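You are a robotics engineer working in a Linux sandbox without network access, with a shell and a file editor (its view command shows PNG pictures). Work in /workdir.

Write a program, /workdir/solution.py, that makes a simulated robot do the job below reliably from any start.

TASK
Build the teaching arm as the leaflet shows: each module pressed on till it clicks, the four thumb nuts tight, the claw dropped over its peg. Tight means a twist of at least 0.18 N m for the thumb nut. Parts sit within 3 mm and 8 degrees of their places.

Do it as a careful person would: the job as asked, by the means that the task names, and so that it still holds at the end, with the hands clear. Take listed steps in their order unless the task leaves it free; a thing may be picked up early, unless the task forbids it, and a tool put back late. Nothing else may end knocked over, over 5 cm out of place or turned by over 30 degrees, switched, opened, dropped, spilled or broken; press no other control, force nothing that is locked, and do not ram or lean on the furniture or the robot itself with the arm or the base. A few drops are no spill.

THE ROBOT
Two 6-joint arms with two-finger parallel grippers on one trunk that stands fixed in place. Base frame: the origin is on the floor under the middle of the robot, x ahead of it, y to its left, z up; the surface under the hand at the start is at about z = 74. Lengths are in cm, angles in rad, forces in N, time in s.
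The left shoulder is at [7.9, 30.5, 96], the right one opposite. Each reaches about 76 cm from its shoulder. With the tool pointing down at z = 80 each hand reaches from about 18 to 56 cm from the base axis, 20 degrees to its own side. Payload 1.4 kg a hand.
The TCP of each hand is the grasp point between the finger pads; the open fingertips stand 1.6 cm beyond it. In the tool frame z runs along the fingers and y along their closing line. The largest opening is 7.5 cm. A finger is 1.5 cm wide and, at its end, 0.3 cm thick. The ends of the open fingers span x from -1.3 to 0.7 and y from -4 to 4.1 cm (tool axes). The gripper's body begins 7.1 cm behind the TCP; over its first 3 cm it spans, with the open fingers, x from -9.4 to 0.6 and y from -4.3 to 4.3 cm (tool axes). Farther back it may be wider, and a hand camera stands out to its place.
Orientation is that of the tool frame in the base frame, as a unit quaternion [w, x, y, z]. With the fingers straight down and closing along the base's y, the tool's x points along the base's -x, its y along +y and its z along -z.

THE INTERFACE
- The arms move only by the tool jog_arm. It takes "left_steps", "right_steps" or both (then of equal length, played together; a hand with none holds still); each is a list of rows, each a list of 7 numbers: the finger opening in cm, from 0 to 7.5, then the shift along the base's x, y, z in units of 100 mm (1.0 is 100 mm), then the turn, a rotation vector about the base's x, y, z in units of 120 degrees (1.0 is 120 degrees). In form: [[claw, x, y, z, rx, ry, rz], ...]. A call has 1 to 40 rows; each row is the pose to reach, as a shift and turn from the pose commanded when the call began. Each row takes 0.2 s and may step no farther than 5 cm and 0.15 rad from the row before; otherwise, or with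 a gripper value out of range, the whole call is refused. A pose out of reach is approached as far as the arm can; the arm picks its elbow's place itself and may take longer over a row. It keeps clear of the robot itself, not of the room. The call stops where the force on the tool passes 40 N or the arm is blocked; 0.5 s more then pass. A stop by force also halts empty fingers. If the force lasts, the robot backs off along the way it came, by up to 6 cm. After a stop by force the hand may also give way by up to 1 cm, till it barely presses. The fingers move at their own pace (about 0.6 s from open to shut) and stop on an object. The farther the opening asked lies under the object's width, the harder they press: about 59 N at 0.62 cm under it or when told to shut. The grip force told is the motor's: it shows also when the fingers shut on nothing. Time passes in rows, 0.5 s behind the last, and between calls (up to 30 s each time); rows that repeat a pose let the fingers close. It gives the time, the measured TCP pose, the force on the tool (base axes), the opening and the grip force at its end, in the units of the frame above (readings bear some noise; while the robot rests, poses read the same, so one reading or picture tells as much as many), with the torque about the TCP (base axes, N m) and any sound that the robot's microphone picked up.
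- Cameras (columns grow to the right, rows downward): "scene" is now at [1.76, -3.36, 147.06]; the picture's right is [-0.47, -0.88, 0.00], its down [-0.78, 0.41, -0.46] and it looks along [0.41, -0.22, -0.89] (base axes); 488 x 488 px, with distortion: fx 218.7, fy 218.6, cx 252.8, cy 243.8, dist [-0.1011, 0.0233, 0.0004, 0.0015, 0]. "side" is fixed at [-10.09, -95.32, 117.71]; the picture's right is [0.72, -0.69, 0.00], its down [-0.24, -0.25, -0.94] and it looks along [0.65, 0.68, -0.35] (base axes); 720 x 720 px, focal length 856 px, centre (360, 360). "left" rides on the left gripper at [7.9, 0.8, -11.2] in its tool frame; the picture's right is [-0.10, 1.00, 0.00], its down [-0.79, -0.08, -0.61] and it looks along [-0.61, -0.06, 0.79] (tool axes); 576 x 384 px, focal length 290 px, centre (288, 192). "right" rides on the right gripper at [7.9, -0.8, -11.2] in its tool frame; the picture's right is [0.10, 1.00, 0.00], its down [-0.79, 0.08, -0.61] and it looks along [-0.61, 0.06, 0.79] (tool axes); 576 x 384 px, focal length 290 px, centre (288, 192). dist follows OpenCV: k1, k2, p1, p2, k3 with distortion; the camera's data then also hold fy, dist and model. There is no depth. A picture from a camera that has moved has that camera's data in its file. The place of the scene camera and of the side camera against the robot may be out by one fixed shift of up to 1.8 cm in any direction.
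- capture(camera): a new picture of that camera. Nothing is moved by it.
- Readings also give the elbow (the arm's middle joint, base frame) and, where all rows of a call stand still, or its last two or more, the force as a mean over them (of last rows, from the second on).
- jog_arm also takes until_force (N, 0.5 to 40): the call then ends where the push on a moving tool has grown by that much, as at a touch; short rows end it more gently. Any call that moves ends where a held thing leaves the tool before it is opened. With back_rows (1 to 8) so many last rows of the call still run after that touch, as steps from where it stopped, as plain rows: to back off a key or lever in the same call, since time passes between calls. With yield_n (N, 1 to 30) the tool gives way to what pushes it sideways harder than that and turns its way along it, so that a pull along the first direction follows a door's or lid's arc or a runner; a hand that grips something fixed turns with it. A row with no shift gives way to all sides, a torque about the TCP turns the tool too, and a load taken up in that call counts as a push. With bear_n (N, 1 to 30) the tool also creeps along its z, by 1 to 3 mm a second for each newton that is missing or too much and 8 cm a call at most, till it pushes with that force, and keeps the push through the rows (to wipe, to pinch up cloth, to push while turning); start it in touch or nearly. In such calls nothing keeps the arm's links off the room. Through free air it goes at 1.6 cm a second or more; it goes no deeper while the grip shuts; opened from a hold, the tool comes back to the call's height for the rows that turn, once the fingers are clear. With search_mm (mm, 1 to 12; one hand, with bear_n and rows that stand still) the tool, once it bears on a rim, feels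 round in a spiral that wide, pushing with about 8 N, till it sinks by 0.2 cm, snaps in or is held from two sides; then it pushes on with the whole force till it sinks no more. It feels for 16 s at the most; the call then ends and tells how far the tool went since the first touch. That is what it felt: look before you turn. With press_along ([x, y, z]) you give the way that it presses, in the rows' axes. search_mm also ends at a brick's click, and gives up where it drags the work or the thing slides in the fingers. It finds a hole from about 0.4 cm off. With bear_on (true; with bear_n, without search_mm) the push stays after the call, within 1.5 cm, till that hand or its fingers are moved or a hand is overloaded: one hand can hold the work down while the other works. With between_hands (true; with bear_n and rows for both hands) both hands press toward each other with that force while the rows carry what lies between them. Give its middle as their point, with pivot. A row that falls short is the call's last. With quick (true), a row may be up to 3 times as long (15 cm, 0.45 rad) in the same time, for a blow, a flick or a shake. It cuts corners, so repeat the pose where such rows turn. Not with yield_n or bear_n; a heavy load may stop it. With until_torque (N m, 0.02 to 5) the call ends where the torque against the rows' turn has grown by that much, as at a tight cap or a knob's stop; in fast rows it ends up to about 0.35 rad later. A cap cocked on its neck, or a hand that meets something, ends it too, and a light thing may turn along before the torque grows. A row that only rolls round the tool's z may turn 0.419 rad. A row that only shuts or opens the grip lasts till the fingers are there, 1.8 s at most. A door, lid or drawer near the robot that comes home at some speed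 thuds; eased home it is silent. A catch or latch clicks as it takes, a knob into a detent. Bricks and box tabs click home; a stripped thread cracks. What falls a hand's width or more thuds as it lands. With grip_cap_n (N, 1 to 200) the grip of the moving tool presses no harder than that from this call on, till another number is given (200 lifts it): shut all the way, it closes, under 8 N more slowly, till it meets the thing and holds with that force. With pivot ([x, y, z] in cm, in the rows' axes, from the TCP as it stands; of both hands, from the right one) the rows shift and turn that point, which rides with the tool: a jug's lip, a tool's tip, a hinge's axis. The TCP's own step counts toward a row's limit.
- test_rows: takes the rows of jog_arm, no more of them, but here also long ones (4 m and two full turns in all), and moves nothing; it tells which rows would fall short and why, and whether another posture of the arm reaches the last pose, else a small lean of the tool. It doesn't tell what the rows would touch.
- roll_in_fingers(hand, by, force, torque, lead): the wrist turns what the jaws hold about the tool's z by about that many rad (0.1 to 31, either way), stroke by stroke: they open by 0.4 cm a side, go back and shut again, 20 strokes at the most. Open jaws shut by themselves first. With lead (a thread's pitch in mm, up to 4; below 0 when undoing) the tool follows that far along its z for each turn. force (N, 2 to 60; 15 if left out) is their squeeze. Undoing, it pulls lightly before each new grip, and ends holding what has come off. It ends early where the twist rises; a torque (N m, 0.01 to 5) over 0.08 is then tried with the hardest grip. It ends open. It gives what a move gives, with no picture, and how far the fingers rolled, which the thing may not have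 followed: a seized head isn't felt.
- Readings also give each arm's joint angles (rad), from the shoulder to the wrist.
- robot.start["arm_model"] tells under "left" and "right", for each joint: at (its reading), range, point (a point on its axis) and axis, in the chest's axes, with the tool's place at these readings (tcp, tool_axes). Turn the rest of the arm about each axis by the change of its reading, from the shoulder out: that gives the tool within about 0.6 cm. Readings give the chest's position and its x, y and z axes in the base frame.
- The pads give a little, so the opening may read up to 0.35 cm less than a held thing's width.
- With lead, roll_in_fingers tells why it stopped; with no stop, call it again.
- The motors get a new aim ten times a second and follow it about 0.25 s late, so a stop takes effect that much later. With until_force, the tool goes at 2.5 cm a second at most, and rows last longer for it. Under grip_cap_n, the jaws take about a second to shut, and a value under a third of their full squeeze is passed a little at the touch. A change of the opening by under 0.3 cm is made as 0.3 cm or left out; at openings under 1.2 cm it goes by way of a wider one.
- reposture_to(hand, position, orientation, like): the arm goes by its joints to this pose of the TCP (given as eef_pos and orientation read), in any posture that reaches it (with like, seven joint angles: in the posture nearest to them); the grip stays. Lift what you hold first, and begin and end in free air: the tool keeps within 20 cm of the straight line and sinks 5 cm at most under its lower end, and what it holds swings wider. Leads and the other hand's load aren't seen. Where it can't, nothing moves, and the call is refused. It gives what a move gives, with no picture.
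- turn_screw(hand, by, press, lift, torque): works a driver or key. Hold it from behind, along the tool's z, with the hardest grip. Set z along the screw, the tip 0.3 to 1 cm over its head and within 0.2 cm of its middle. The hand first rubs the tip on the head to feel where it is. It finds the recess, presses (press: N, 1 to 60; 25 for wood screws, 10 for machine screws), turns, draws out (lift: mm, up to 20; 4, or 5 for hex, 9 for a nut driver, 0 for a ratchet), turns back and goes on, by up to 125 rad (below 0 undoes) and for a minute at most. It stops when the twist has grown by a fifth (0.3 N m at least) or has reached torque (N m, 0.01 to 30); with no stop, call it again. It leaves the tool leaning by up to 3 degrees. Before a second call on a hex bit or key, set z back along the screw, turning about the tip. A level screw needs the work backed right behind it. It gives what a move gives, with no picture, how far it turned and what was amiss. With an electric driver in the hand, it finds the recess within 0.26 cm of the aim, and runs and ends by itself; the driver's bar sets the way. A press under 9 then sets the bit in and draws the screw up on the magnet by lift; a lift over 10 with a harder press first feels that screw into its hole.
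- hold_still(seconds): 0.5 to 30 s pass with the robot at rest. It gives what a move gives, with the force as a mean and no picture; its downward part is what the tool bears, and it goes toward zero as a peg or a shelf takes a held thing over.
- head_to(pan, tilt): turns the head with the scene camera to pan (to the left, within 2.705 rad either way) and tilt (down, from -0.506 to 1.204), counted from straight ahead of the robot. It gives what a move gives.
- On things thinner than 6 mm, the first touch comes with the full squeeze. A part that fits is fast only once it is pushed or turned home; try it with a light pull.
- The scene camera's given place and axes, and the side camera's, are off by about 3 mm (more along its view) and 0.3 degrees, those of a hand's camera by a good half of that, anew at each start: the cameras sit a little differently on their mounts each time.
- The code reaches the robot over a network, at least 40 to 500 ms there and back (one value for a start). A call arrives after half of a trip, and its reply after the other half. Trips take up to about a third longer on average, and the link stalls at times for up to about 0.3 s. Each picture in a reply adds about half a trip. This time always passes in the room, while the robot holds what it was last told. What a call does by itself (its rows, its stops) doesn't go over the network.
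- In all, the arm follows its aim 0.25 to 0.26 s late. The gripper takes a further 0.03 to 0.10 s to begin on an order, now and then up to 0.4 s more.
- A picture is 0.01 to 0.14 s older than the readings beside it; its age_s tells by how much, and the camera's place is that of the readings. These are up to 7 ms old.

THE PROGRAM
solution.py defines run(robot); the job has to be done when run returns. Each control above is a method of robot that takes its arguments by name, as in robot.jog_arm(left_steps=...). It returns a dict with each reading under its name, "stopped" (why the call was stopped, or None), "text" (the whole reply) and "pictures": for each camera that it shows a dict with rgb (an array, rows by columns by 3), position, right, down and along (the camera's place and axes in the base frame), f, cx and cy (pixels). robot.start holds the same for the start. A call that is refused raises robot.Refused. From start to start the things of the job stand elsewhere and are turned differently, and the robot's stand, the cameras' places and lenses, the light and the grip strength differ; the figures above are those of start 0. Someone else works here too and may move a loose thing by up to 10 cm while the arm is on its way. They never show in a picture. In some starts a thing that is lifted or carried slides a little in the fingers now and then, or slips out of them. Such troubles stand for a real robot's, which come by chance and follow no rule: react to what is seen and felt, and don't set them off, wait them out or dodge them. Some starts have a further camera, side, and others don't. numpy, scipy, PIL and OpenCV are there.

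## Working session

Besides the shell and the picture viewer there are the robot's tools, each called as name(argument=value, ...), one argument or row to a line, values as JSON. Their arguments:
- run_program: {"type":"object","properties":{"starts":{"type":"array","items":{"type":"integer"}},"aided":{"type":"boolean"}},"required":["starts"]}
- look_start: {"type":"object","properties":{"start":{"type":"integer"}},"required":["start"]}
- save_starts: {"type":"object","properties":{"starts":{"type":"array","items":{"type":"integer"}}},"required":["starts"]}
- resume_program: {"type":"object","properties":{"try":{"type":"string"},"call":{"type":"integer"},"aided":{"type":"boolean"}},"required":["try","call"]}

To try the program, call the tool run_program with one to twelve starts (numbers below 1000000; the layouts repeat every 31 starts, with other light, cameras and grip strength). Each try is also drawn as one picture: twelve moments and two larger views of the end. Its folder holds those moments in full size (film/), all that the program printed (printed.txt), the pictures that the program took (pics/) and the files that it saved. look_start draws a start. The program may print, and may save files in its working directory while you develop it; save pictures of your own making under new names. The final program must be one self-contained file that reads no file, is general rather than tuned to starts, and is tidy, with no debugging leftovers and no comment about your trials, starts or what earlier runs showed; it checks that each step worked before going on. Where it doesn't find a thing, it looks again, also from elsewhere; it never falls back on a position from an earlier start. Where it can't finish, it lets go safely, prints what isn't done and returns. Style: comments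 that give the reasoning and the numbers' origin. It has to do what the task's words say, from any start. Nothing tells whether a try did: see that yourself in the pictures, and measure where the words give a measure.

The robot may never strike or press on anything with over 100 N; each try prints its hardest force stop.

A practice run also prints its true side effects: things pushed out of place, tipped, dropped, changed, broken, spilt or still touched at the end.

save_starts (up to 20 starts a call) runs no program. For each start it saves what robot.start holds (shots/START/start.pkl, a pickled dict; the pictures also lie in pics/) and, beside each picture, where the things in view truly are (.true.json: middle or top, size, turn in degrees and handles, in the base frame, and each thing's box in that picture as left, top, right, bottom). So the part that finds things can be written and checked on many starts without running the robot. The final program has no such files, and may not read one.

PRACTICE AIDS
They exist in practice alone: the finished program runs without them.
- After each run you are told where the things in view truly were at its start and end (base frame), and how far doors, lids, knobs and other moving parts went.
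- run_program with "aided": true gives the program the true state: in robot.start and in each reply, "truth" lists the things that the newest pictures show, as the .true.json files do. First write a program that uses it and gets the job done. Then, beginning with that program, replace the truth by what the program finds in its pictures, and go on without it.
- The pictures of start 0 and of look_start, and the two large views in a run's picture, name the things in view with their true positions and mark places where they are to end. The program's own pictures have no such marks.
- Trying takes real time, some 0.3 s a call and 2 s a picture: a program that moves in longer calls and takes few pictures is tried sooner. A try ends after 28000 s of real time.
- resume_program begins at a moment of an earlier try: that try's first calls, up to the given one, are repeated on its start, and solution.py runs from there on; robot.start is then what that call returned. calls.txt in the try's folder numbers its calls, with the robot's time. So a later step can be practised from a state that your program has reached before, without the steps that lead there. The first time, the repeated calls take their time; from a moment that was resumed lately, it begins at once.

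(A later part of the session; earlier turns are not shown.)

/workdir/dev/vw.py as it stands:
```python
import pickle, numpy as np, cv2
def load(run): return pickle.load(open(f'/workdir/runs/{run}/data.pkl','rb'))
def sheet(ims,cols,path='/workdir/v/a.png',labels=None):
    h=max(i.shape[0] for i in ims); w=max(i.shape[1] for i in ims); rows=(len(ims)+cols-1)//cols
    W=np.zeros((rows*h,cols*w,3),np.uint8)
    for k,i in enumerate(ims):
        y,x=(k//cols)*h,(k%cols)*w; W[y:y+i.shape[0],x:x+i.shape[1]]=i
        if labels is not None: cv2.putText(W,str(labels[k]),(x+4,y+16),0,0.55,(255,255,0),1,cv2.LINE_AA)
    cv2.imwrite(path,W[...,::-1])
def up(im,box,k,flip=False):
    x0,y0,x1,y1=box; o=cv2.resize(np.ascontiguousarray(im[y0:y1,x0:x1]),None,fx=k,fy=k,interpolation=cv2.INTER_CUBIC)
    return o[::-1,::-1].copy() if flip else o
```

```bash
cd /workdir; cat src/f_world.py src/d_belief.py
```

```text
# ---------------------------------------------------------------- finding and following things

TRAY_SLOTS = {f'{kind} {n + 1}': pose((7.5 - 5 * n, y, TRAY_TOP))
              for kind, y in (('spacer', 2.8), ('nut', -2.8)) for n in range(4)}
# Large and many-coloured things are sought first, so that small ones can't be seen in them.
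SOUGHT = ['base', 'leaflet', 'tray', 'deck', 'board', 'battery', 'radio', 'disc', 'forearm',
          'upper', 'claw', 'shoulder', 'servo', 'elbow', 'head']
PLATEAUS = {'tray': TRAY_TOP, 'stand': STAND_TOP, 'base': BASE_TOP, 'deck': .55}
# The kit is laid out with its x to the robot's right, give or take 45 degrees.
LAID_OUT = about(2, np.arange(-145, -30, 11) * DEG)
UPRIGHT = about(2, np.arange(0, 360, 12) * DEG)
TOPPLED = np.concatenate([UPRIGHT @ about(axis, angle * DEG) for axis, angle in
                          ((0, 90), (0, -90), (1, 90), (1, -90), (0, 180))])
HALF_TURN = pose(yaw=np.pi)
FLAT_STEPS = [0, 1, 5]          # the ways in which a thing can move on a level surface
# The leaflet is found by its foot, with a strip of table before it.
LEAFLET_FOOT = Shape(Shape([box(WHITE, (0, 9), 41.5, (-.2, 0))]).placed(
    pose(R=about(1, -LEAFLET_SLOPE))) + [box(TABLE, (-2.5, 0), 41.5, (0, .1))])
# The share of a thing's expected edges that shows when it is where it is thought to be is
# about 0.8, and under 0.4 when it is not.
SURE, ASTRAY = .6, .45


def best_pose(evidence, shape, poses, spread, rounds=5, views=1):
    """The best of the poses in the given pictures, bettered by ever smaller random steps.

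    spread gives the steps' axes and sizes, a row for each. Returns a merit (1: the whole shape
    shows in its own colours, in that many views at least) and the pose.
    """
    def score(poses, thinning=1):
        return sum(np.array(e.score(shape, poses, thinning)) for e in evidence)

    if len(poses) > 100:
        rough = np.concatenate([score(poses[i:i + 500], 5)[0] for i in range(0, len(poses), 500)])
        poses = poses[np.argsort(-rough)[:100]]
    chance, middle = np.random.default_rng(0), pose(shape.middle)
    for size in .65 ** np.arange(rounds + 1):
        scores = score(poses)
        best, (gain, shown, whole) = poses[scores[0].argmax()], scores[:, scores[0].argmax()]
        steps = size * chance.normal(size=(40, len(spread))) @ spread
        steps[0] = 0
        poses = np.array([nudged(best @ middle, step) for step in steps]) @ inv(middle)
    return gain / 3 / max(shown, .8 * views * whole / len(evidence)), best


class World:
    """The arms and the things on the table, kept up to date from hand-camera pictures."""

    def __init__(self, robot):
        self.kalman = Filter()
        self.arms = [Arm(robot, side, self.kalman) for side in ('right', 'left')]
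        self.things = {name: Thing(self.kalman, name)
                       for name in SOUGHT + ['stand'] + list(TRAY_SLOTS)}
        for name, slot in TRAY_SLOTS.items():
            self[name].rest_on(self['tray'], slot, spread6(.04, .02, .5, 0))
        self['stand'].rest_on(self['deck'], pose(-UP * STAND_TOP), spread6(.05, 0, 0, 1))

    def __getitem__(self, name):
        return self.things[name]

    def known(self, but=()):
        return [t for t in self.things.values() if t.known and t not in but]

    def family(self, thing):
        """The thing and all that stands on it."""
        return [t for t in self.things.values()
                if t is thing or t.found and thing in t.chain() and t.name != 'stand']

    def ground(self, places):
        """The height of the level surface under each place."""
        level = np.full(len(places), TABLE_Z)
        for thing in self.known():
            if thing.name in PLATEAUS:
                inside = (abs(move(inv(thing.pose), places)[:, :2]) < thing.shape.high[:2]).all(1)
                level[inside] = np.maximum(level[inside], thing.pose[2, 3] + PLATEAUS[thing.name])
        return level

    # ---- following

    def study(self, arm, view):
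        """Updates all from a picture; returns how well it bears out each thing that it shows."""
        things = [t for t in self.known() if t.name not in ('leaflet', 'stand')]
        supports = {}
        while True:
            others = self.known(but=things)
            step, drop, edges = fit_edges(self.kalman, view, arm.camera, things, lambda: [
                (t.shape, t.pose) for t in others] + arm.hand_items())
            clear = {t: e.support() for t, e in edges.items() if e.trust.sum() > 8}
            supports.update(clear)
            astray = [t for t in clear if clear[t] < ASTRAY]
            if not astray:
                self.kalman.settle(drop)
                self.edges = edges; snap(self, arm, view, supports)     #DEV
                return supports
            self.kalman.shift(-step)
            things = [t for t in things if t not in astray]

    def shown(self, thing, supports):
        return max(supports.get(t, 0) for t in self.family(thing))

    def confirm(self, arm, view, supports, thing):
        """Makes sure that the picture shows the thing, and what it stands on, where they are."""
        for doubted in dict.fromkeys([thing.chain()[-1], thing]):
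            if self.shown(doubted, supports) < SURE:
                if not self.recover(arm, view, doubted):
                    doubted.found = False
                    raise Setback(f'the {doubted.name} is not where it was')
                supports = self.study(arm, view)
        for stray, support in supports.items():
            near = np.linalg.norm(stray.pose[:3, 3] - arm.tool.pose[:3, 3]) < 25
            if support < .25 and near and stray.parent is None and stray is not thing:
                self.find(arm, view, stray)

    def follow_held(self, arm, view):
        """As study, allowing that the thing in the hand has slid along the pads."""
        thing, before = arm.held, self.kalman.save()
        supports = self.study(arm, view)
        if supports.get(thing, 0) < max(SURE, .88 * thing.support):
            steady = self.kalman.save()
            self.kalman.restore(before)
            slide = np.array([.4, .03, .4, DEG, 10 * DEG, DEG])
            self.kalman.loosen(thing, slide)
            slid = self.study(arm, view)
            if slid.get(thing, 0) < ASTRAY and self.relock(arm, view, thing, 2 * slide):
                slid = self.study(arm, view)
            if slid.get(thing, 0) > max(SURE - .05, supports.get(thing, 0) + .04):
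                log('   SLID', fmt(step_between(before[1][self.kalman.members.index(thing)]['local'], thing.local)), supports.get(thing), slid[thing])   #DEV
                supports = slid
            else:
                self.kalman.restore(steady)
        thing.support = supports.get(thing, 0)
        return supports

    # ---- searching

    def evidence(self, arm, view, but=()):
        return Evidence(view, arm.camera.pose,
                        [(t.shape, t.pose) for t in self.known(but)] + arm.hand_items())

    def whole_shape(self, thing):
        family = self.family(thing)
        if len(family) == 1:
            return thing.shape
        return Shape([solid for t in family for solid in t.shape.placed(inv(thing.pose) @ t.pose)])

    def may_lie_at(self, spots):
        """Whether spots are within an arm's 76 cm, and not at the leaflet with its white margin."""
        reach = np.min([np.linalg.norm((spots - arm.foot)[:, :2], axis=1) for arm in self.arms], 0)
        free = (reach < 77) & (spots[:, 0] > 20)
        if self['leaflet'].known:
            x, y, _ = move(inv(self['leaflet'].pose), spots).T
            free &= (x < 0) | (abs(y) > 23)
        return free

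    def search(self, thing, evidence, turns, levels):
        """Where the thing shows best when lying on one of the levels, and how convincingly."""
        shape = self.whole_shape(thing)
        cell = .3 + .06 * shape.radius
        poses, spots_at = [], {}
        for R, level in itertools.product(turns, levels):
            height = round(level - (CUBE * (shape.high - shape.low) / 2 @ R[2]).min(), 2)
            if (level, height) not in spots_at:
                spots = np.unique((evidence.spots(shape, height)[:, :2] / cell).round(), axis=0)
                spots = np.c_[spots * cell, np.full(len(spots), height)]
                keep = self.may_lie_at(spots)
                if thing.name not in PLATEAUS:
                    keep &= abs(self.ground(spots) - level) < .1
                spots_at[level, height] = spots[keep]
            poses.append(pose(spots_at[level, height] - R @ shape.middle, R))
        poses = np.concatenate(poses)
        if not len(poses):
            return 0, None
        return best_pose([evidence], shape, poses, np.diag(spread6(.6 * cell, 0, 0, 6))[FLAT_STEPS])

    def recover(self, arm, view, thing):
        """Looks for a thing near its last place, then all over the picture."""
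        return (self.relock(arm, view, thing, spread6(1, .3 if thing.parent else 0, 0, 8))
                or self.find(arm, view, thing))

    def relock(self, arm, view, thing, spread):
        """Catches a thing that is a little farther off than its edges can be followed."""
        saved, shape = self.kalman.save(), self.whole_shape(thing)
        axes = thing.parent.pose[:3, :3] if thing.parent else np.eye(3)
        steps = np.diag(np.hypot(spread, spread6(0, .3, 0, 0))) @ np.kron(np.eye(2), axes.T)
        poses = np.array([nudged(thing.pose, step)
                          for step in np.random.default_rng(0).normal(size=(400, 6)) @ steps])
        _, T = best_pose([self.evidence(arm, view, self.family(thing))], shape, poses, steps / 2)
        seen = inv(arm.camera.pose) @ T
        self.kalman.loosen(thing, spread)
        if thing is not arm.held:
            self.kalman.loosen(arm, .1 * np.array(arm.ERROR_SPREAD))
        thing.found = True
        thing.insist(arm.camera, seen, [.2, .2, .6] + [4 * DEG] * 3)
        return self.accept(arm, view, thing, saved)

    def find(self, arm, view, thing):
        """Searches the whole picture for a thing that has been moved or has fallen."""
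        saved, last = self.kalman.save(), thing.pose
        thing.found = False
        evidence = self.evidence(arm, view)
        levels = [TABLE_Z] + [t.pose[2, 3] + PLATEAUS[t.name] for t in self.known()
                              if t.name in PLATEAUS and thing.name not in ('base', 'tray')]
        if thing.name == 'deck':
            levels = [TABLE_Z, TABLE_Z + STAND_TOP]
        finds = [self.search(thing, evidence, UPRIGHT, levels)]
        if thing.name not in PLATEAUS:
            merit, T = self.search(thing, evidence, TOPPLED, levels)
            finds.append((merit - .08, T))
        for merit, T in sorted(finds, key=lambda find: -find[0]):
            log('   find', thing.name, round(float(merit), 2), T is not None and (T[:3, 3].round(1), round(lean_of(T) / DEG)))   #DEV
            if merit < .2:
                break
            # Most parts look the same after half a turn: take the lesser turn then.
            shape = self.whole_shape(thing)
            turned = T @ pose(shape.middle) @ HALF_TURN @ pose(-shape.middle)
            gains = evidence.score(shape, np.array([T, turned]))[0]
            if gains[1] > .93 * gains[0] and (turned[:3, :3] * last[:3, :3]).sum() > (
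                    T[:3, :3] * last[:3, :3]).sum():
                T = turned
            level = lean_of(T) < .1 and thing.name != 'deck'
            thing.rest_on(None, T, spread6(1, .05, .5, 6) if level else spread6(1, .4, 5, 6))
            if self.accept(arm, view, thing, saved):
                return True
        self.kalman.restore(saved)
        return False

    def accept(self, arm, view, thing, saved):
        """Keeps a guess at a thing's place if the picture's edges bear it out."""
        support = self.shown(thing, self.study(arm, view))
        log('   guess', thing.name, round(float(support), 2), thing.pose[:3, 3], round(yaw_of(thing.pose) / DEG))   #DEV
        if support < SURE:
            self.kalman.restore(saved)
        return support >= SURE

    def read_peg(self, arm, view, disc):
        """Only its small peg shows how the round disc is turned, so that takes a near picture."""
        poses = disc.pose @ pose(yaw=np.arange(-90, 90, 4) * DEG)
        evidence = self.evidence(arm, view, but=[disc])
        T = poses[evidence.score(DISC_TOP, poses)[0].argmax()]
        if T[1, 0] > 0:
            T = T @ HALF_TURN
        log('   peg', round(yaw_of(disc.pose) / DEG), round(yaw_of(T) / DEG))   #DEV
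        if abs(step_between(disc.pose, T)[5]) > 6 * DEG:
            disc.rest_on(None, T, spread6(.2, .05, .5, 5))
            self.study(arm, view)

    # ---- the first look round

    @staticmethod
    def take_tint(arm, views):
        """Takes the table's colour from the pictures' top rows, which show little else."""
        tint = np.median(np.vstack([view.features[:100:3, ::3] for view in views]), (0, 1))
        arm.table_tint = arm.table_tint + tint
        for view in views:
            view.features -= tint

    def sight_base(self, arm, view):
        arm.recall(view)
        base = self['base']
        return self.search(base, self.evidence(arm, view, but=[base]), LAID_OUT, [TABLE_Z])

    def survey(self, shots):
        """Finds every thing from pictures (arm, view) of the whole table."""
        base, lying = self['base'], spread6(1, .02, .1, 6)
        # The base's known shape first tells each arm how far off its readings are.
        for arm in self.arms:
            views = [view for owner, view in shots if owner is arm]
            self.take_tint(arm, views)
            finds = [self.sight_base(arm, view) for view in views]
            order = np.argsort([-merit for merit, _ in finds])
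            merit, T = finds[order[0]]
            log('base merits', arm.side, np.array([m for m, _ in finds]))   #DEV
            if merit > .15:
                arm.recall(views[order[0]])
                seen = inv(arm.camera.pose) @ T
                if not base.known:
                    base.rest_on(None, T, spread6(10, .02, .1, 60))
                base.insist(arm.camera, seen, [.6, .6, 2.] + [6 * DEG] * 3)
                for k in order:
                    arm.recall(views[k])
                    self.study(arm, views[k])
        evidence = []
        for arm, view in shots:
            arm.recall(view)
            evidence.append(self.evidence(arm, view))
        for name in SOUGHT[1:]:
            thing = self[name]
            if name == 'leaflet':
                # It stands behind the base, facing the robot.
                poses = np.array([pose(base.pose[:3, 3] + [x, y, 0], yaw=yaw * DEG)
                                  for x in range(10, 34, 2) for y in range(-15, 16, 3)
                                  for yaw in (-8, 0, 8)])
                finds = [(1, best_pose(evidence, LEAFLET_FOOT, poses,
                                       np.diag(lying)[FLAT_STEPS])[1])]
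            else:
                level = TABLE_Z + (STAND_TOP if name == 'deck' else 0)
                finds = [self.search(thing, e, LAID_OUT, [level]) for e in evidence]
                # A look-alike seldom shows at the same spot from elsewhere.
                finds = [best_pose(evidence, self.whole_shape(thing), T[None],
                                   np.diag(lying)[FLAT_STEPS] / 2, rounds=2, views=2)
                         for merit, T in finds if merit > .2]
            merit, T = max(finds, key=lambda find: find[0], default=(0, None))
            thing.merit = round(float(merit), 2)   #DEV
            if merit > 0:
                before = self.known()
                thing.rest_on(None, T, lying)
                for e in evidence:
                    e.explain([(t.shape, t.pose) for t in self.known(but=before)])
        for arm, view in shots:
            arm.recall(view)
            for thing, support in self.study(arm, view).items():
                thing.support = max(thing.support, support)
        log('survey', {n: (getattr(self[n], 'merit', 0), round(float(self[n].support), 2)) for n in SOUGHT})   #DEV
        for name in SOUGHT[2:]:
            self[name].found &= self[name].support > ASTRAY


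# ---------------------------------------------------------------- what is where

class Filter:
    """One Kalman filter over both arms' reading errors and the poses of all things."""

    def __init__(self):
        self.cov = np.zeros((0, 0))
        self.members = []

    def enrol(self, member, spread):
        old = len(self.cov)
        self.cov = np.pad(self.cov, (0, len(spread)))
        member.index = np.arange(old, len(self.cov))
        self.members.append(member)
        self.loosen(member, spread)

    def loosen(self, member, spread, axes=None):
        """Adds uncertainty, along the member's own axes if these are given."""
        noise = np.diag(np.square(spread))
        if axes is not None:
            both = np.kron(np.eye(2), axes)
            noise = both @ noise @ both.T
        self.cov[np.ix_(member.index, member.index)] += noise

    def fade(self, member, keep, spread):
        """Keeps this share of what was known about the member; the rest becomes fresh doubt."""
        self.cov[member.index] *= keep
        self.cov[:, member.index] *= keep
        self.loosen(member, np.sqrt(1 - keep ** 2) * np.asarray(spread))

    def shift(self, step):
        for member in self.members:
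            member.shift(step[member.index])

    def observe(self, slopes, residual, spread):
        innovation = slopes @ self.cov @ slopes.T + np.diag(np.square(spread))
        gain = np.linalg.solve(innovation, slopes @ self.cov).T
        self.shift(gain @ residual)
        self.settle(gain @ slopes @ self.cov)

    def settle(self, drop):
        self.cov -= drop
        self.cov = (self.cov + self.cov.T) / 2

    def spread(self, slopes):                                                     #DEV
        return np.sqrt(np.maximum(((slopes @ self.cov) * slopes).sum(1), 0))      #DEV
                                                                                  #DEV
    def save(self):
        return self.cov.copy(), [dict(vars(member)) for member in self.members]

    def restore(self, saved):
        """Takes back a guess that the picture did not bear out."""
        self.cov = saved[0].copy()
        for member, state in zip(self.members, saved[1]):
            vars(member).update(state)


class Frame:
    """An uncertain pose within a parent frame (None: the robot's base frame)."""

    def __init__(self, kalman, parent, local, spread):
        self.kalman, self.parent, self.local = kalman, parent, local
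        kalman.enrol(self, spread)

    def shift(self, step):
        self.local = nudged(self.local, step)

    @property
    def pose(self):
        return self.parent.pose @ self.local if self.parent else self.local

    def locate(self):
        """The pose in the base frame and its slopes with respect to the filter's state."""
        T, slopes = (self.parent.locate() if self.parent
                     else (np.eye(4), np.zeros((6, len(self.kalman.cov)))))
        R = T[:3, :3]
        slopes[:3] -= cross_matrix(R @ self.local[:3, 3]) @ slopes[3:]
        slopes[:3, self.index[:3]] += R
        slopes[3:, self.index[3:]] += R
        return T @ self.local, slopes

    def within(self, other):
        """As locate, but in the axes of another frame."""
        return relative(other.locate(), self.locate()) if other else self.locate()

    def attach(self, parent):
        """Rides with a new parent from now on, without moving."""
        self.local, slopes = self.within(parent)
        self.parent = parent
        cov = self.kalman.cov
        cov[self.index] = slopes @ cov
        cov[:, self.index] = cov @ slopes.T

    def insist(self, other, wanted, spread):
        """Feeds in that the pose within the other frame is the wanted one."""
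        T, slopes = self.within(other)
        self.kalman.observe(slopes, step_between(T, wanted), spread)


def relative(outer, inner):
    (A, slopes_a), (B, slopes_b) = outer, inner
    slopes = slopes_b - slopes_a
    slopes[:3] += cross_matrix(B[:3, 3] - A[:3, 3]) @ slopes_a[3:]
    R = A[:3, :3].T
    return inv(A) @ B, np.vstack([R @ slopes[:3], R @ slopes[3:]])


def spread6(across, up, lean, yaw):
    return np.array([across, across, up, lean * DEG, lean * DEG, yaw * DEG])


class Thing(Frame):
    def __init__(self, kalman, name):
        super().__init__(kalman, None, np.eye(4), np.zeros(6))
        self.name, self.kind = name, name.rstrip(' 1234')
        self.shape = SHAPES[self.kind]
        self.found = False
        self.support = 0.

    def chain(self):
        """This thing, the one that it stands on, and so on down."""
        return [self] + (self.parent.chain() if isinstance(self.parent, Thing) else [])

    @property
    def known(self):
        return all(thing.found for thing in self.chain())

    def rest_on(self, parent, local, spread):
        self.parent, self.local, self.found = parent, local, True
        self.kalman.fade(self, 0, spread)


def fit_edges(kalman, view, camera, things, others, ceiling=14.):
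    """Pulls the filter's state until the edges of the things lie on those in the picture.

    Returns the step made, the fall in covariance that goes with it, and each thing's edges.
    others() gives what else may hide them, as (shape, pose in the base frame).
    """
    total, drop = np.zeros(len(kalman.cov)), np.zeros_like(kalman.cov)
    edges = {}
    while True:
        eye = camera.locate()
        to_camera = inv(eye[0])
        placed = [relative(eye, thing.locate()) for thing in things]
        items = [(thing.shape, T) for thing, (T, _) in zip(things, placed)]
        items += [(shape, to_camera @ T) for shape, T in others()]
        table = to_camera @ pose(UP * TABLE_Z)
        edges, slopes, reaches = {}, [], []
        for k, (thing, (T, slope)) in enumerate(zip(things, placed)):
            doubt = np.sqrt(np.maximum(((slope @ (kalman.cov - drop)) * slope).sum(1), 0))
            play = doubt[:3].max() + .5 * thing.shape.radius * doubt[3:].max()
            distance = max(np.linalg.norm(move(T, thing.shape.middle)), 8)
            reach = np.ceil(np.clip(2.5 + 2.5 * play * view.focal / distance, 3, ceiling))
            found = Edges(view, items, k, table, reach)
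            if found.count:
                edges[thing] = found
                slopes.append(slope)
                reaches.append(reach)
        if not edges:
            return total, drop, edges
        slopes = np.vstack(slopes)
        spread = kalman.cov @ slopes.T
        prior = slopes @ spread
        for share in np.geomspace(.6, .25, 5):
            to_camera = inv(camera.pose)
            info, pull = np.zeros_like(prior), np.zeros(len(prior))
            for k, ((thing, found), reach) in enumerate(zip(edges.items(), reaches)):
                T = to_camera @ thing.pose
                blur = share * reach
                residual, weight, slope = found.system(T, blur)
                weighted = slope.T * weight / (1.3 * blur) ** 2
                # Blur and bevels bias all edges of a thing alike, which caps what they can tell.
                distance = np.linalg.norm(T[:3, 3])
                ray = T[:3, 3] / distance
                floor = np.diag([(.25 * distance / view.focal) ** 2] * 3
                                + [(distance / view.focal * .3 / thing.shape.radius) ** 2] * 3)
                floor[:3, :3] += np.outer(ray, ray) * (
                    .2 * distance ** 2 / view.focal / thing.shape.radius) ** 2
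                damping = np.linalg.inv(np.eye(6) + weighted @ slope @ floor)
                rows = slice(6 * k, 6 * k + 6)
                info[rows, rows] = damping @ weighted @ slope
                pull[rows] = damping @ weighted @ residual
            gain = spread @ np.linalg.inv(np.eye(len(prior)) + info @ prior)
            step = gain @ (pull + info @ (slopes @ total))
            kalman.shift(step - total)
            total = step
        drop = gain @ info @ spread.T
        if max(reaches) <= 4:
            break
        ceiling = max(4., np.ceil(max(reaches) / 2))
    to_camera = inv(camera.pose)
    for thing, found in edges.items():
        found.system(to_camera @ thing.pose, 1.)
    return total, drop, edges
```

```bash
cd /workdir/dev; cat lg.sh; cat m_e8.py; cat ovs.py; ./lg.sh 024_start47 0 60 230 | head -80
```

```text
#!/bin/bash
# lg.sh run from to [width]: log lines between calls, the looks cut to the held thing
awk -v a=$2 -v b=$3 '{n=substr($1,2)+0} n>=a && n<=b' /workdir/runs/$1/log.txt | grep -v '] look' | sed -e 's/  */ /g' -e 's/ ray .*//' -e 's/\[ /[/g' -e 's/ \]/]/g' | cut -c1-${4:-150}
@guarded
def run(robot):
    job=undump('/workdir/runs/021_start47/j17_set.pkl',robot)
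    job.fit(PARTS[len(job.done)])
import sys,cv2,numpy as np
from vw import sheet
# usage: ovs.py cols w h scale run:call ...   crop about the TCP in the (flipped, 2x) overlays
cols,w,h,k=int(sys.argv[1]),int(sys.argv[2]),int(sys.argv[3]),float(sys.argv[4]); ims=[];lab=[]; run=None
for a in sys.argv[5:]:
    if ':' in a: run,a=a.split(':')
    im=cv2.imread(f'/workdir/runs/{run}/ov/{a}.jpg')[...,::-1]; cy=min(430,768-h//2) if h<768 else 384
    ims.append(cv2.resize(im[max(0,cy-h//2):cy+h//2,576-w//2:576+w//2],None,fx=k,fy=k,interpolation=cv2.INTER_AREA)); lab.append(run[-7:]+':'+a)
sheet(ims,cols,labels=lab)
[0 356s] ===== strokes nut 1 left tilt 50 sweep 95 secs 164
[2 360s] nut 0.58 tq [0.02 0.07 -0.04] grip 0.0 3.87 F [4.2 -1.9 -1.] off (-3.34 1.58 2.46|0.3 1.1 -0.4) base [59.38 -1.44] -91.0
[4 362s] nut 0.58 tq [-0.01 0.01 0.01] grip 0.1 3.87 F [0.6 -0.7 0.8] off (0.11 -0.20 0.21|-0.2 -0.2 0.6) base [59.36 -1.29] -91.1
[5 367s] HEARD None stopped in row 13 (left hand): the held thing left the tool; the commanded pose is now the measured one
[6 369s] SETBACK nut 1 stopped in row 13 (left hand): the held thing left the tool; the commanded pose is now the measured one | fit:2301 tighten:2285 run:2040 run_down:2023 stroke:2003 play:1982 jog:990
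[6 369s] ===== strokes nut 1 left tilt 50 sweep 100 secs 160
[8 371s] nut 0.58 tq [-0.03 -0.1 0.] grip 0.1 3.78 F [5.2 -1.8 -1.8] off (-2.88 1.50 2.66|0.0 -0.5 -0.5) base [59.34 -1.42] -91.1
[10 373s] nut 0.59 tq [0.01 -0.08 -0.06] grip 0.1 3.78 F [-6.4 2.4 1.4] off (0.14 -0.05 0.30|-0.3 -0.1 0.7) base [59.33 -1.39] -91.1
[12 378s] nut 0.57 tq [0.05 0.06 0.1] grip 17.9 2.41 F [8.6 -3. 2.5] off (0.21 -0.56 0.33|-1.5 -1.0 -1.0) base [59.45 -1.31] -91.0
[13 384s] HEARD None stopped in row 19 (left hand): the held thing left the tool; the commanded pose is now the measured one
[14 386s] SETBACK nut 1 stopped in row 19 (left hand): the held thing left the tool; the commanded pose is now the measured one | fit:2301 tighten:2285 run:2040 run_down:2023 stroke:2003 play:1982 jog:990
[14 386s] ===== strokes nut 1 left tilt 50 sweep 95 secs 164
[16 387s] nut 0.55 tq [0.03 0.02 -0.07] grip 0.1 3.8 F [7. -2. -1.5] off (-2.99 1.73 2.20|0.4 0.7 -0.3) base [59.36 -1.44] -91.0
[18 390s] nut 0.54 tq [-0.03 -0.06 -0.03] grip 0.0 3.8 F [-6.8 1.9 1.4] off (0.04 -0.03 0.54|0.1 -0.2 0.6) base [59.33 -1.45] -90.9
[20 394s] nut 0.53 tq [0.01 0.1 0.08] grip 20.0 2.42 F [7.1 -2.7 3.2] off (0.24 -0.63 0.19|-1.6 -0.7 -0.6) base [59.44 -1.35] -90.8
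[23 405s] nut 0.52 tq [-0.06 0.05 0.04] grip 0.0 2.11 F [7.3 -1.9 5.1] off (0.94 -0.61 0.95|-2.9 -2.0 -1.1) base [59.39 -1.28] -90.3
[26 416s] nut 0.47 tq [-0.01 0.13 0.03] grip 19.6 2.4 F [3.6 -5.2 1.4] off (0.32 -0.82 0.15|-1.8 0.1 -0.8) base [59.32 -1.15] -89.7
[29 427s] nut 0.44 tq [-0.02 -0.05 0.03] grip 0.1 2.1 F [-0.1 0.4 5.4] off (1.61 -0.03 1.02|-1.4 -2.7 0.4) base [59.13 -1.24] -88.8
[32 437s] nut 0.46 tq [0.03 -0.04 0.07] grip 0.1 2.15 F [1.4 0.8 3.1] off (1.17 0.24 0.77|-0.8 -3.3 0.8) base [59.14 -1.35] -89.4
[35 448s] nut 0.47 tq [0.05 0.01 0.08] grip 0.1 2.12 F [1.1 1.1 5.2] off (1.18 0.24 0.77|-0.6 -2.5 0.5) base [59.15 -1.42] -89.6
[38 459s] nut 0.50 tq [0.02 -0.03 0.09] grip 0.0 2.08 F [-1.2 1. 4.1] off (1.14 0.22 0.80|-0.5 -3.0 0.7) base [59.26 -1.45] -90.2
[41 469s] nut 0.51 tq [0.02 0.04 0.05] grip 0.1 2.15 F [2. 2.4 8.5] off (1.21 0.24 0.78|-0.7 -2.4 0.3) base [59.3 -1.48] -90.4
[44 480s] nut 0.53 tq [0.03 0.02 0.03] grip 0.0 2.1 F [5.8 1.8 6.3] off (1.14 0.21 0.81|-1.0 -3.1 0.4) base [59.4 -1.47] -90.9
[47 490s] guess nut 1 0.45 [64.14 5.3 79.84] -116
[47 490s] find nut 1 0.93 (array([72.8, -19.6, 74.]), 0)
[47 490s] guess nut 1 0.0 [72.83 -19.65 74.01] -34
[47 490s] find nut 1 0.83 (array([71.4, -17.3, 75.3]), 90)
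[47 490s] guess nut 1 0.42 [71.36 -17.34 75.29] -20
[48 495s] SETBACK nut 1 the nut 1 is not where it was | fit:2301 tighten:2285 run:2040 run_down:2024 see:1990 confirm:1145
[48 495s] SEEK nut 1 [63.4 7.38 80.3]
[50 498s] guess nut 1 0.75 [63.55 7.32 80.04] -108
[50 498s] ===== strokes nut 1 left tilt 50 sweep 95 secs 164
[52 501s] nut 0.47 tq [0.05 0.09 0.07] grip 0.1 3.8 F [6.2 -2.3 -1.5] off (-3.29 1.26 2.30|0.1 1.1 0.6) base [59.46 -1.14] -91.2
[54 503s] nut 0.48 tq [-0.05 -0.07 0.02] grip 0.2 3.8 F [-6.1 2.4 1.6] off (0.15 0.01 0.40|-0.2 -0.8 0.1) base [59.43 -1.22] -91.2
[56 508s] nut 0.49 tq [0.07 0.25 0.09] grip 19.5 2.42 F [3. -4.2 0.7] off (0.06 -0.06 -0.07|0.1 -0.2 0.3) base [59.6 -1.12] -91.6
[60 528s] nut 0.45 tq [-0.06 0.07 0.08] grip 19.5 2.38 F [-0.2 -4.9 -0.6] off (0.35 -0.87 0.44|-2.0 -0.4 -1.0) base [59.61 -0.99] -91.2
```

```bash
cd /workdir/dev; cat rec.py; cat mk.py; cat m_full.py; ls ../runs/024_start47 | head -30; ls ../runs/024_start47/pics | head -50
```

```text
import pickle, time, sys, traceback, io, os
class Recorder:
    """logs every call and reply (pictures by number)"""
    def __init__(s,robot,n=0):
        s.r=robot; s.start=robot.start; s.Refused=robot.Refused; s.n=n; s.f=open('calls.pkl','wb'); s.clock=robot.start.get('clock',0)
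        pickle.dump(dict(robot.start),s.f); s.truth=robot.start.get('truth')
    def __getattr__(s,name):
        if name.startswith('__'): raise AttributeError(name)
        fn=getattr(s.r,name)
        def call(**kw):
            t=time.time(); r=fn(**kw); s.n+=1; s.clock=r.get('clock',s.clock); s.truth=r.get('truth',s.truth)
            d=dict(r)
            if 'pictures' in d: d['pictures']={k:{a:(b if a!='rgb' else cv2.imencode('.png',b,[cv2.IMWRITE_PNG_COMPRESSION,1])[1]) for a,b in v.items()} for k,v in d['pictures'].items()}
            pickle.dump((s.n,name,kw,d,time.time()-t),s.f); s.f.flush(); return r
        return call
class _P(pickle.Pickler):
    def persistent_id(s,o):
        if isinstance(o,type) and globals().get(o.__name__) is o: return ('cls',o.__name__)
        if type(o).__name__ in('Recorder','Replay'): return ('robot',)
        if isinstance(o,Shape):
            for k,v in SHAPES.items():
                if v is o: return ('shape',k)
        if isinstance(o,Part): return ('part',o.name)
        if isinstance(o,(Edges,View,Evidence)): return ('none',)
def dump(o,path):
    with open(path,'wb') as f: _P(f).dump(o)
def undump(path,robot=None):
    class U(pickle.Unpickler):
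        def persistent_load(s,p): return {'cls':lambda:globals()[p[1]],'robot':lambda:robot,'shape':lambda:SHAPES[p[1]],'part':lambda:[x for x in PARTS if x.name==p[1]][0],'none':lambda:None}[p[0]]()
    return U(open(path,'rb')).load()
ROBOT=None; _LOG=None
np.set_printoptions(precision=2,suppress=True,linewidth=220)
def log(*a):
    if a==("",): return
    global _LOG
    if ROBOT is None: return
    if _LOG is None: _LOG=open('log.txt','w')
    print(f'[{ROBOT.n} {ROBOT.clock:.0f}s]',*a,file=_LOG,flush=True)
def fmt(step): return '(%.2f %.2f %.2f|%.1f %.1f %.1f)'%(*step[:3],*(np.asarray(step[3:])/DEG))
def snap(world,arm,view,supports):
    if ROBOT is None: return
    log('look',' '.join(f'{t.name}:{x:.2f}' for t,x in supports.items()))
    """overlay picture for debugging"""
    os.makedirs('ov',exist_ok=True); k=2
    im=cv2.resize(view.rgb.astype('u1'),None,fx=k,fy=k,interpolation=cv2.INTER_CUBIC); Ci=inv(arm.camera.pose)
    for t,e in world.edges.items():
        for p,h in zip((view.project(move(Ci@t.pose,e.points))+.5)*k-.5,e.hit):
            if abs(p).max()<5000: cv2.circle(im,tuple(np.round(p*8).astype(int)),7,(0,255,0) if h>.5 else (255,0,0),-1,cv2.LINE_AA,3)
    cv2.imwrite(f'ov/{getattr(view,"n",ROBOT.n)}.jpg',im[::-1,::-1,::-1],[cv2.IMWRITE_JPEG_QUALITY,85])
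def guarded(fn):
    def run(robot):
        global ROBOT; ROBOT=Recorder(robot); t=time.time()
        try: fn(ROBOT)
        except BaseException as e:
            log(traceback.format_exc()); print('EXC',repr(e)[:100])
        log('real',round(time.time()-t),'cpu',round(time.process_time()))
    return run
# builds solution.py for practice: library + recorder + a main file
import sys,glob
parts=[open(f).read() for f in sorted(glob.glob('/workdir/src/[a-z]_*.py'))]
lib=''.join(parts)+'\n'+open('/workdir/dev/rec.py').read()
open('/workdir/dev/lib.py','w').write(lib)
if len(sys.argv)>1:
    open('/workdir/solution.py','w').write(lib+'\n'+'\n'.join(open(f).read() for f in sys.argv[1:]))
@guarded
def run(robot):
    Job(robot).run()
calls.pkl
calls.txt
film
film.png
j0_tig1.pkl
j14_tig1.pkl
j50_tig1.pkl
j6_tig1.pkl
j90_tig1.pkl
log.txt
ov
pics
printed.txt
solution.py
267_left.json
267_left.png
269_left.json
269_left.png
271_left.json
271_left.png
275_left.json
275_left.png
277_left.json
277_left.png
280_left.json
280_left.png
284_left.json
284_left.png
286_left.json
286_left.png
288_left.json
288_left.png
292_left.json
292_left.png
295_left.json
295_left.png
299_left.json
299_left.png
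302_left.json
302_left.png
305_left.json
305_left.png
309_left.json
309_left.png
312_left.json
312_left.png
315_left.json
315_left.png
319_left.json
319_left.png
322_left.json
322_left.png
324_left.json
324_left.png
326_left.json
326_left.png
328_left.json
328_left.png
333_left.json
333_left.png
336_left.json
336_left.png
340_left.json
340_left.png
```

```bash
cd /workdir/dev; python ovs.py 3 700 560 0.7 024_start47:10 12 20 23 26 29 32 44 56
```

```text
(no output)
```

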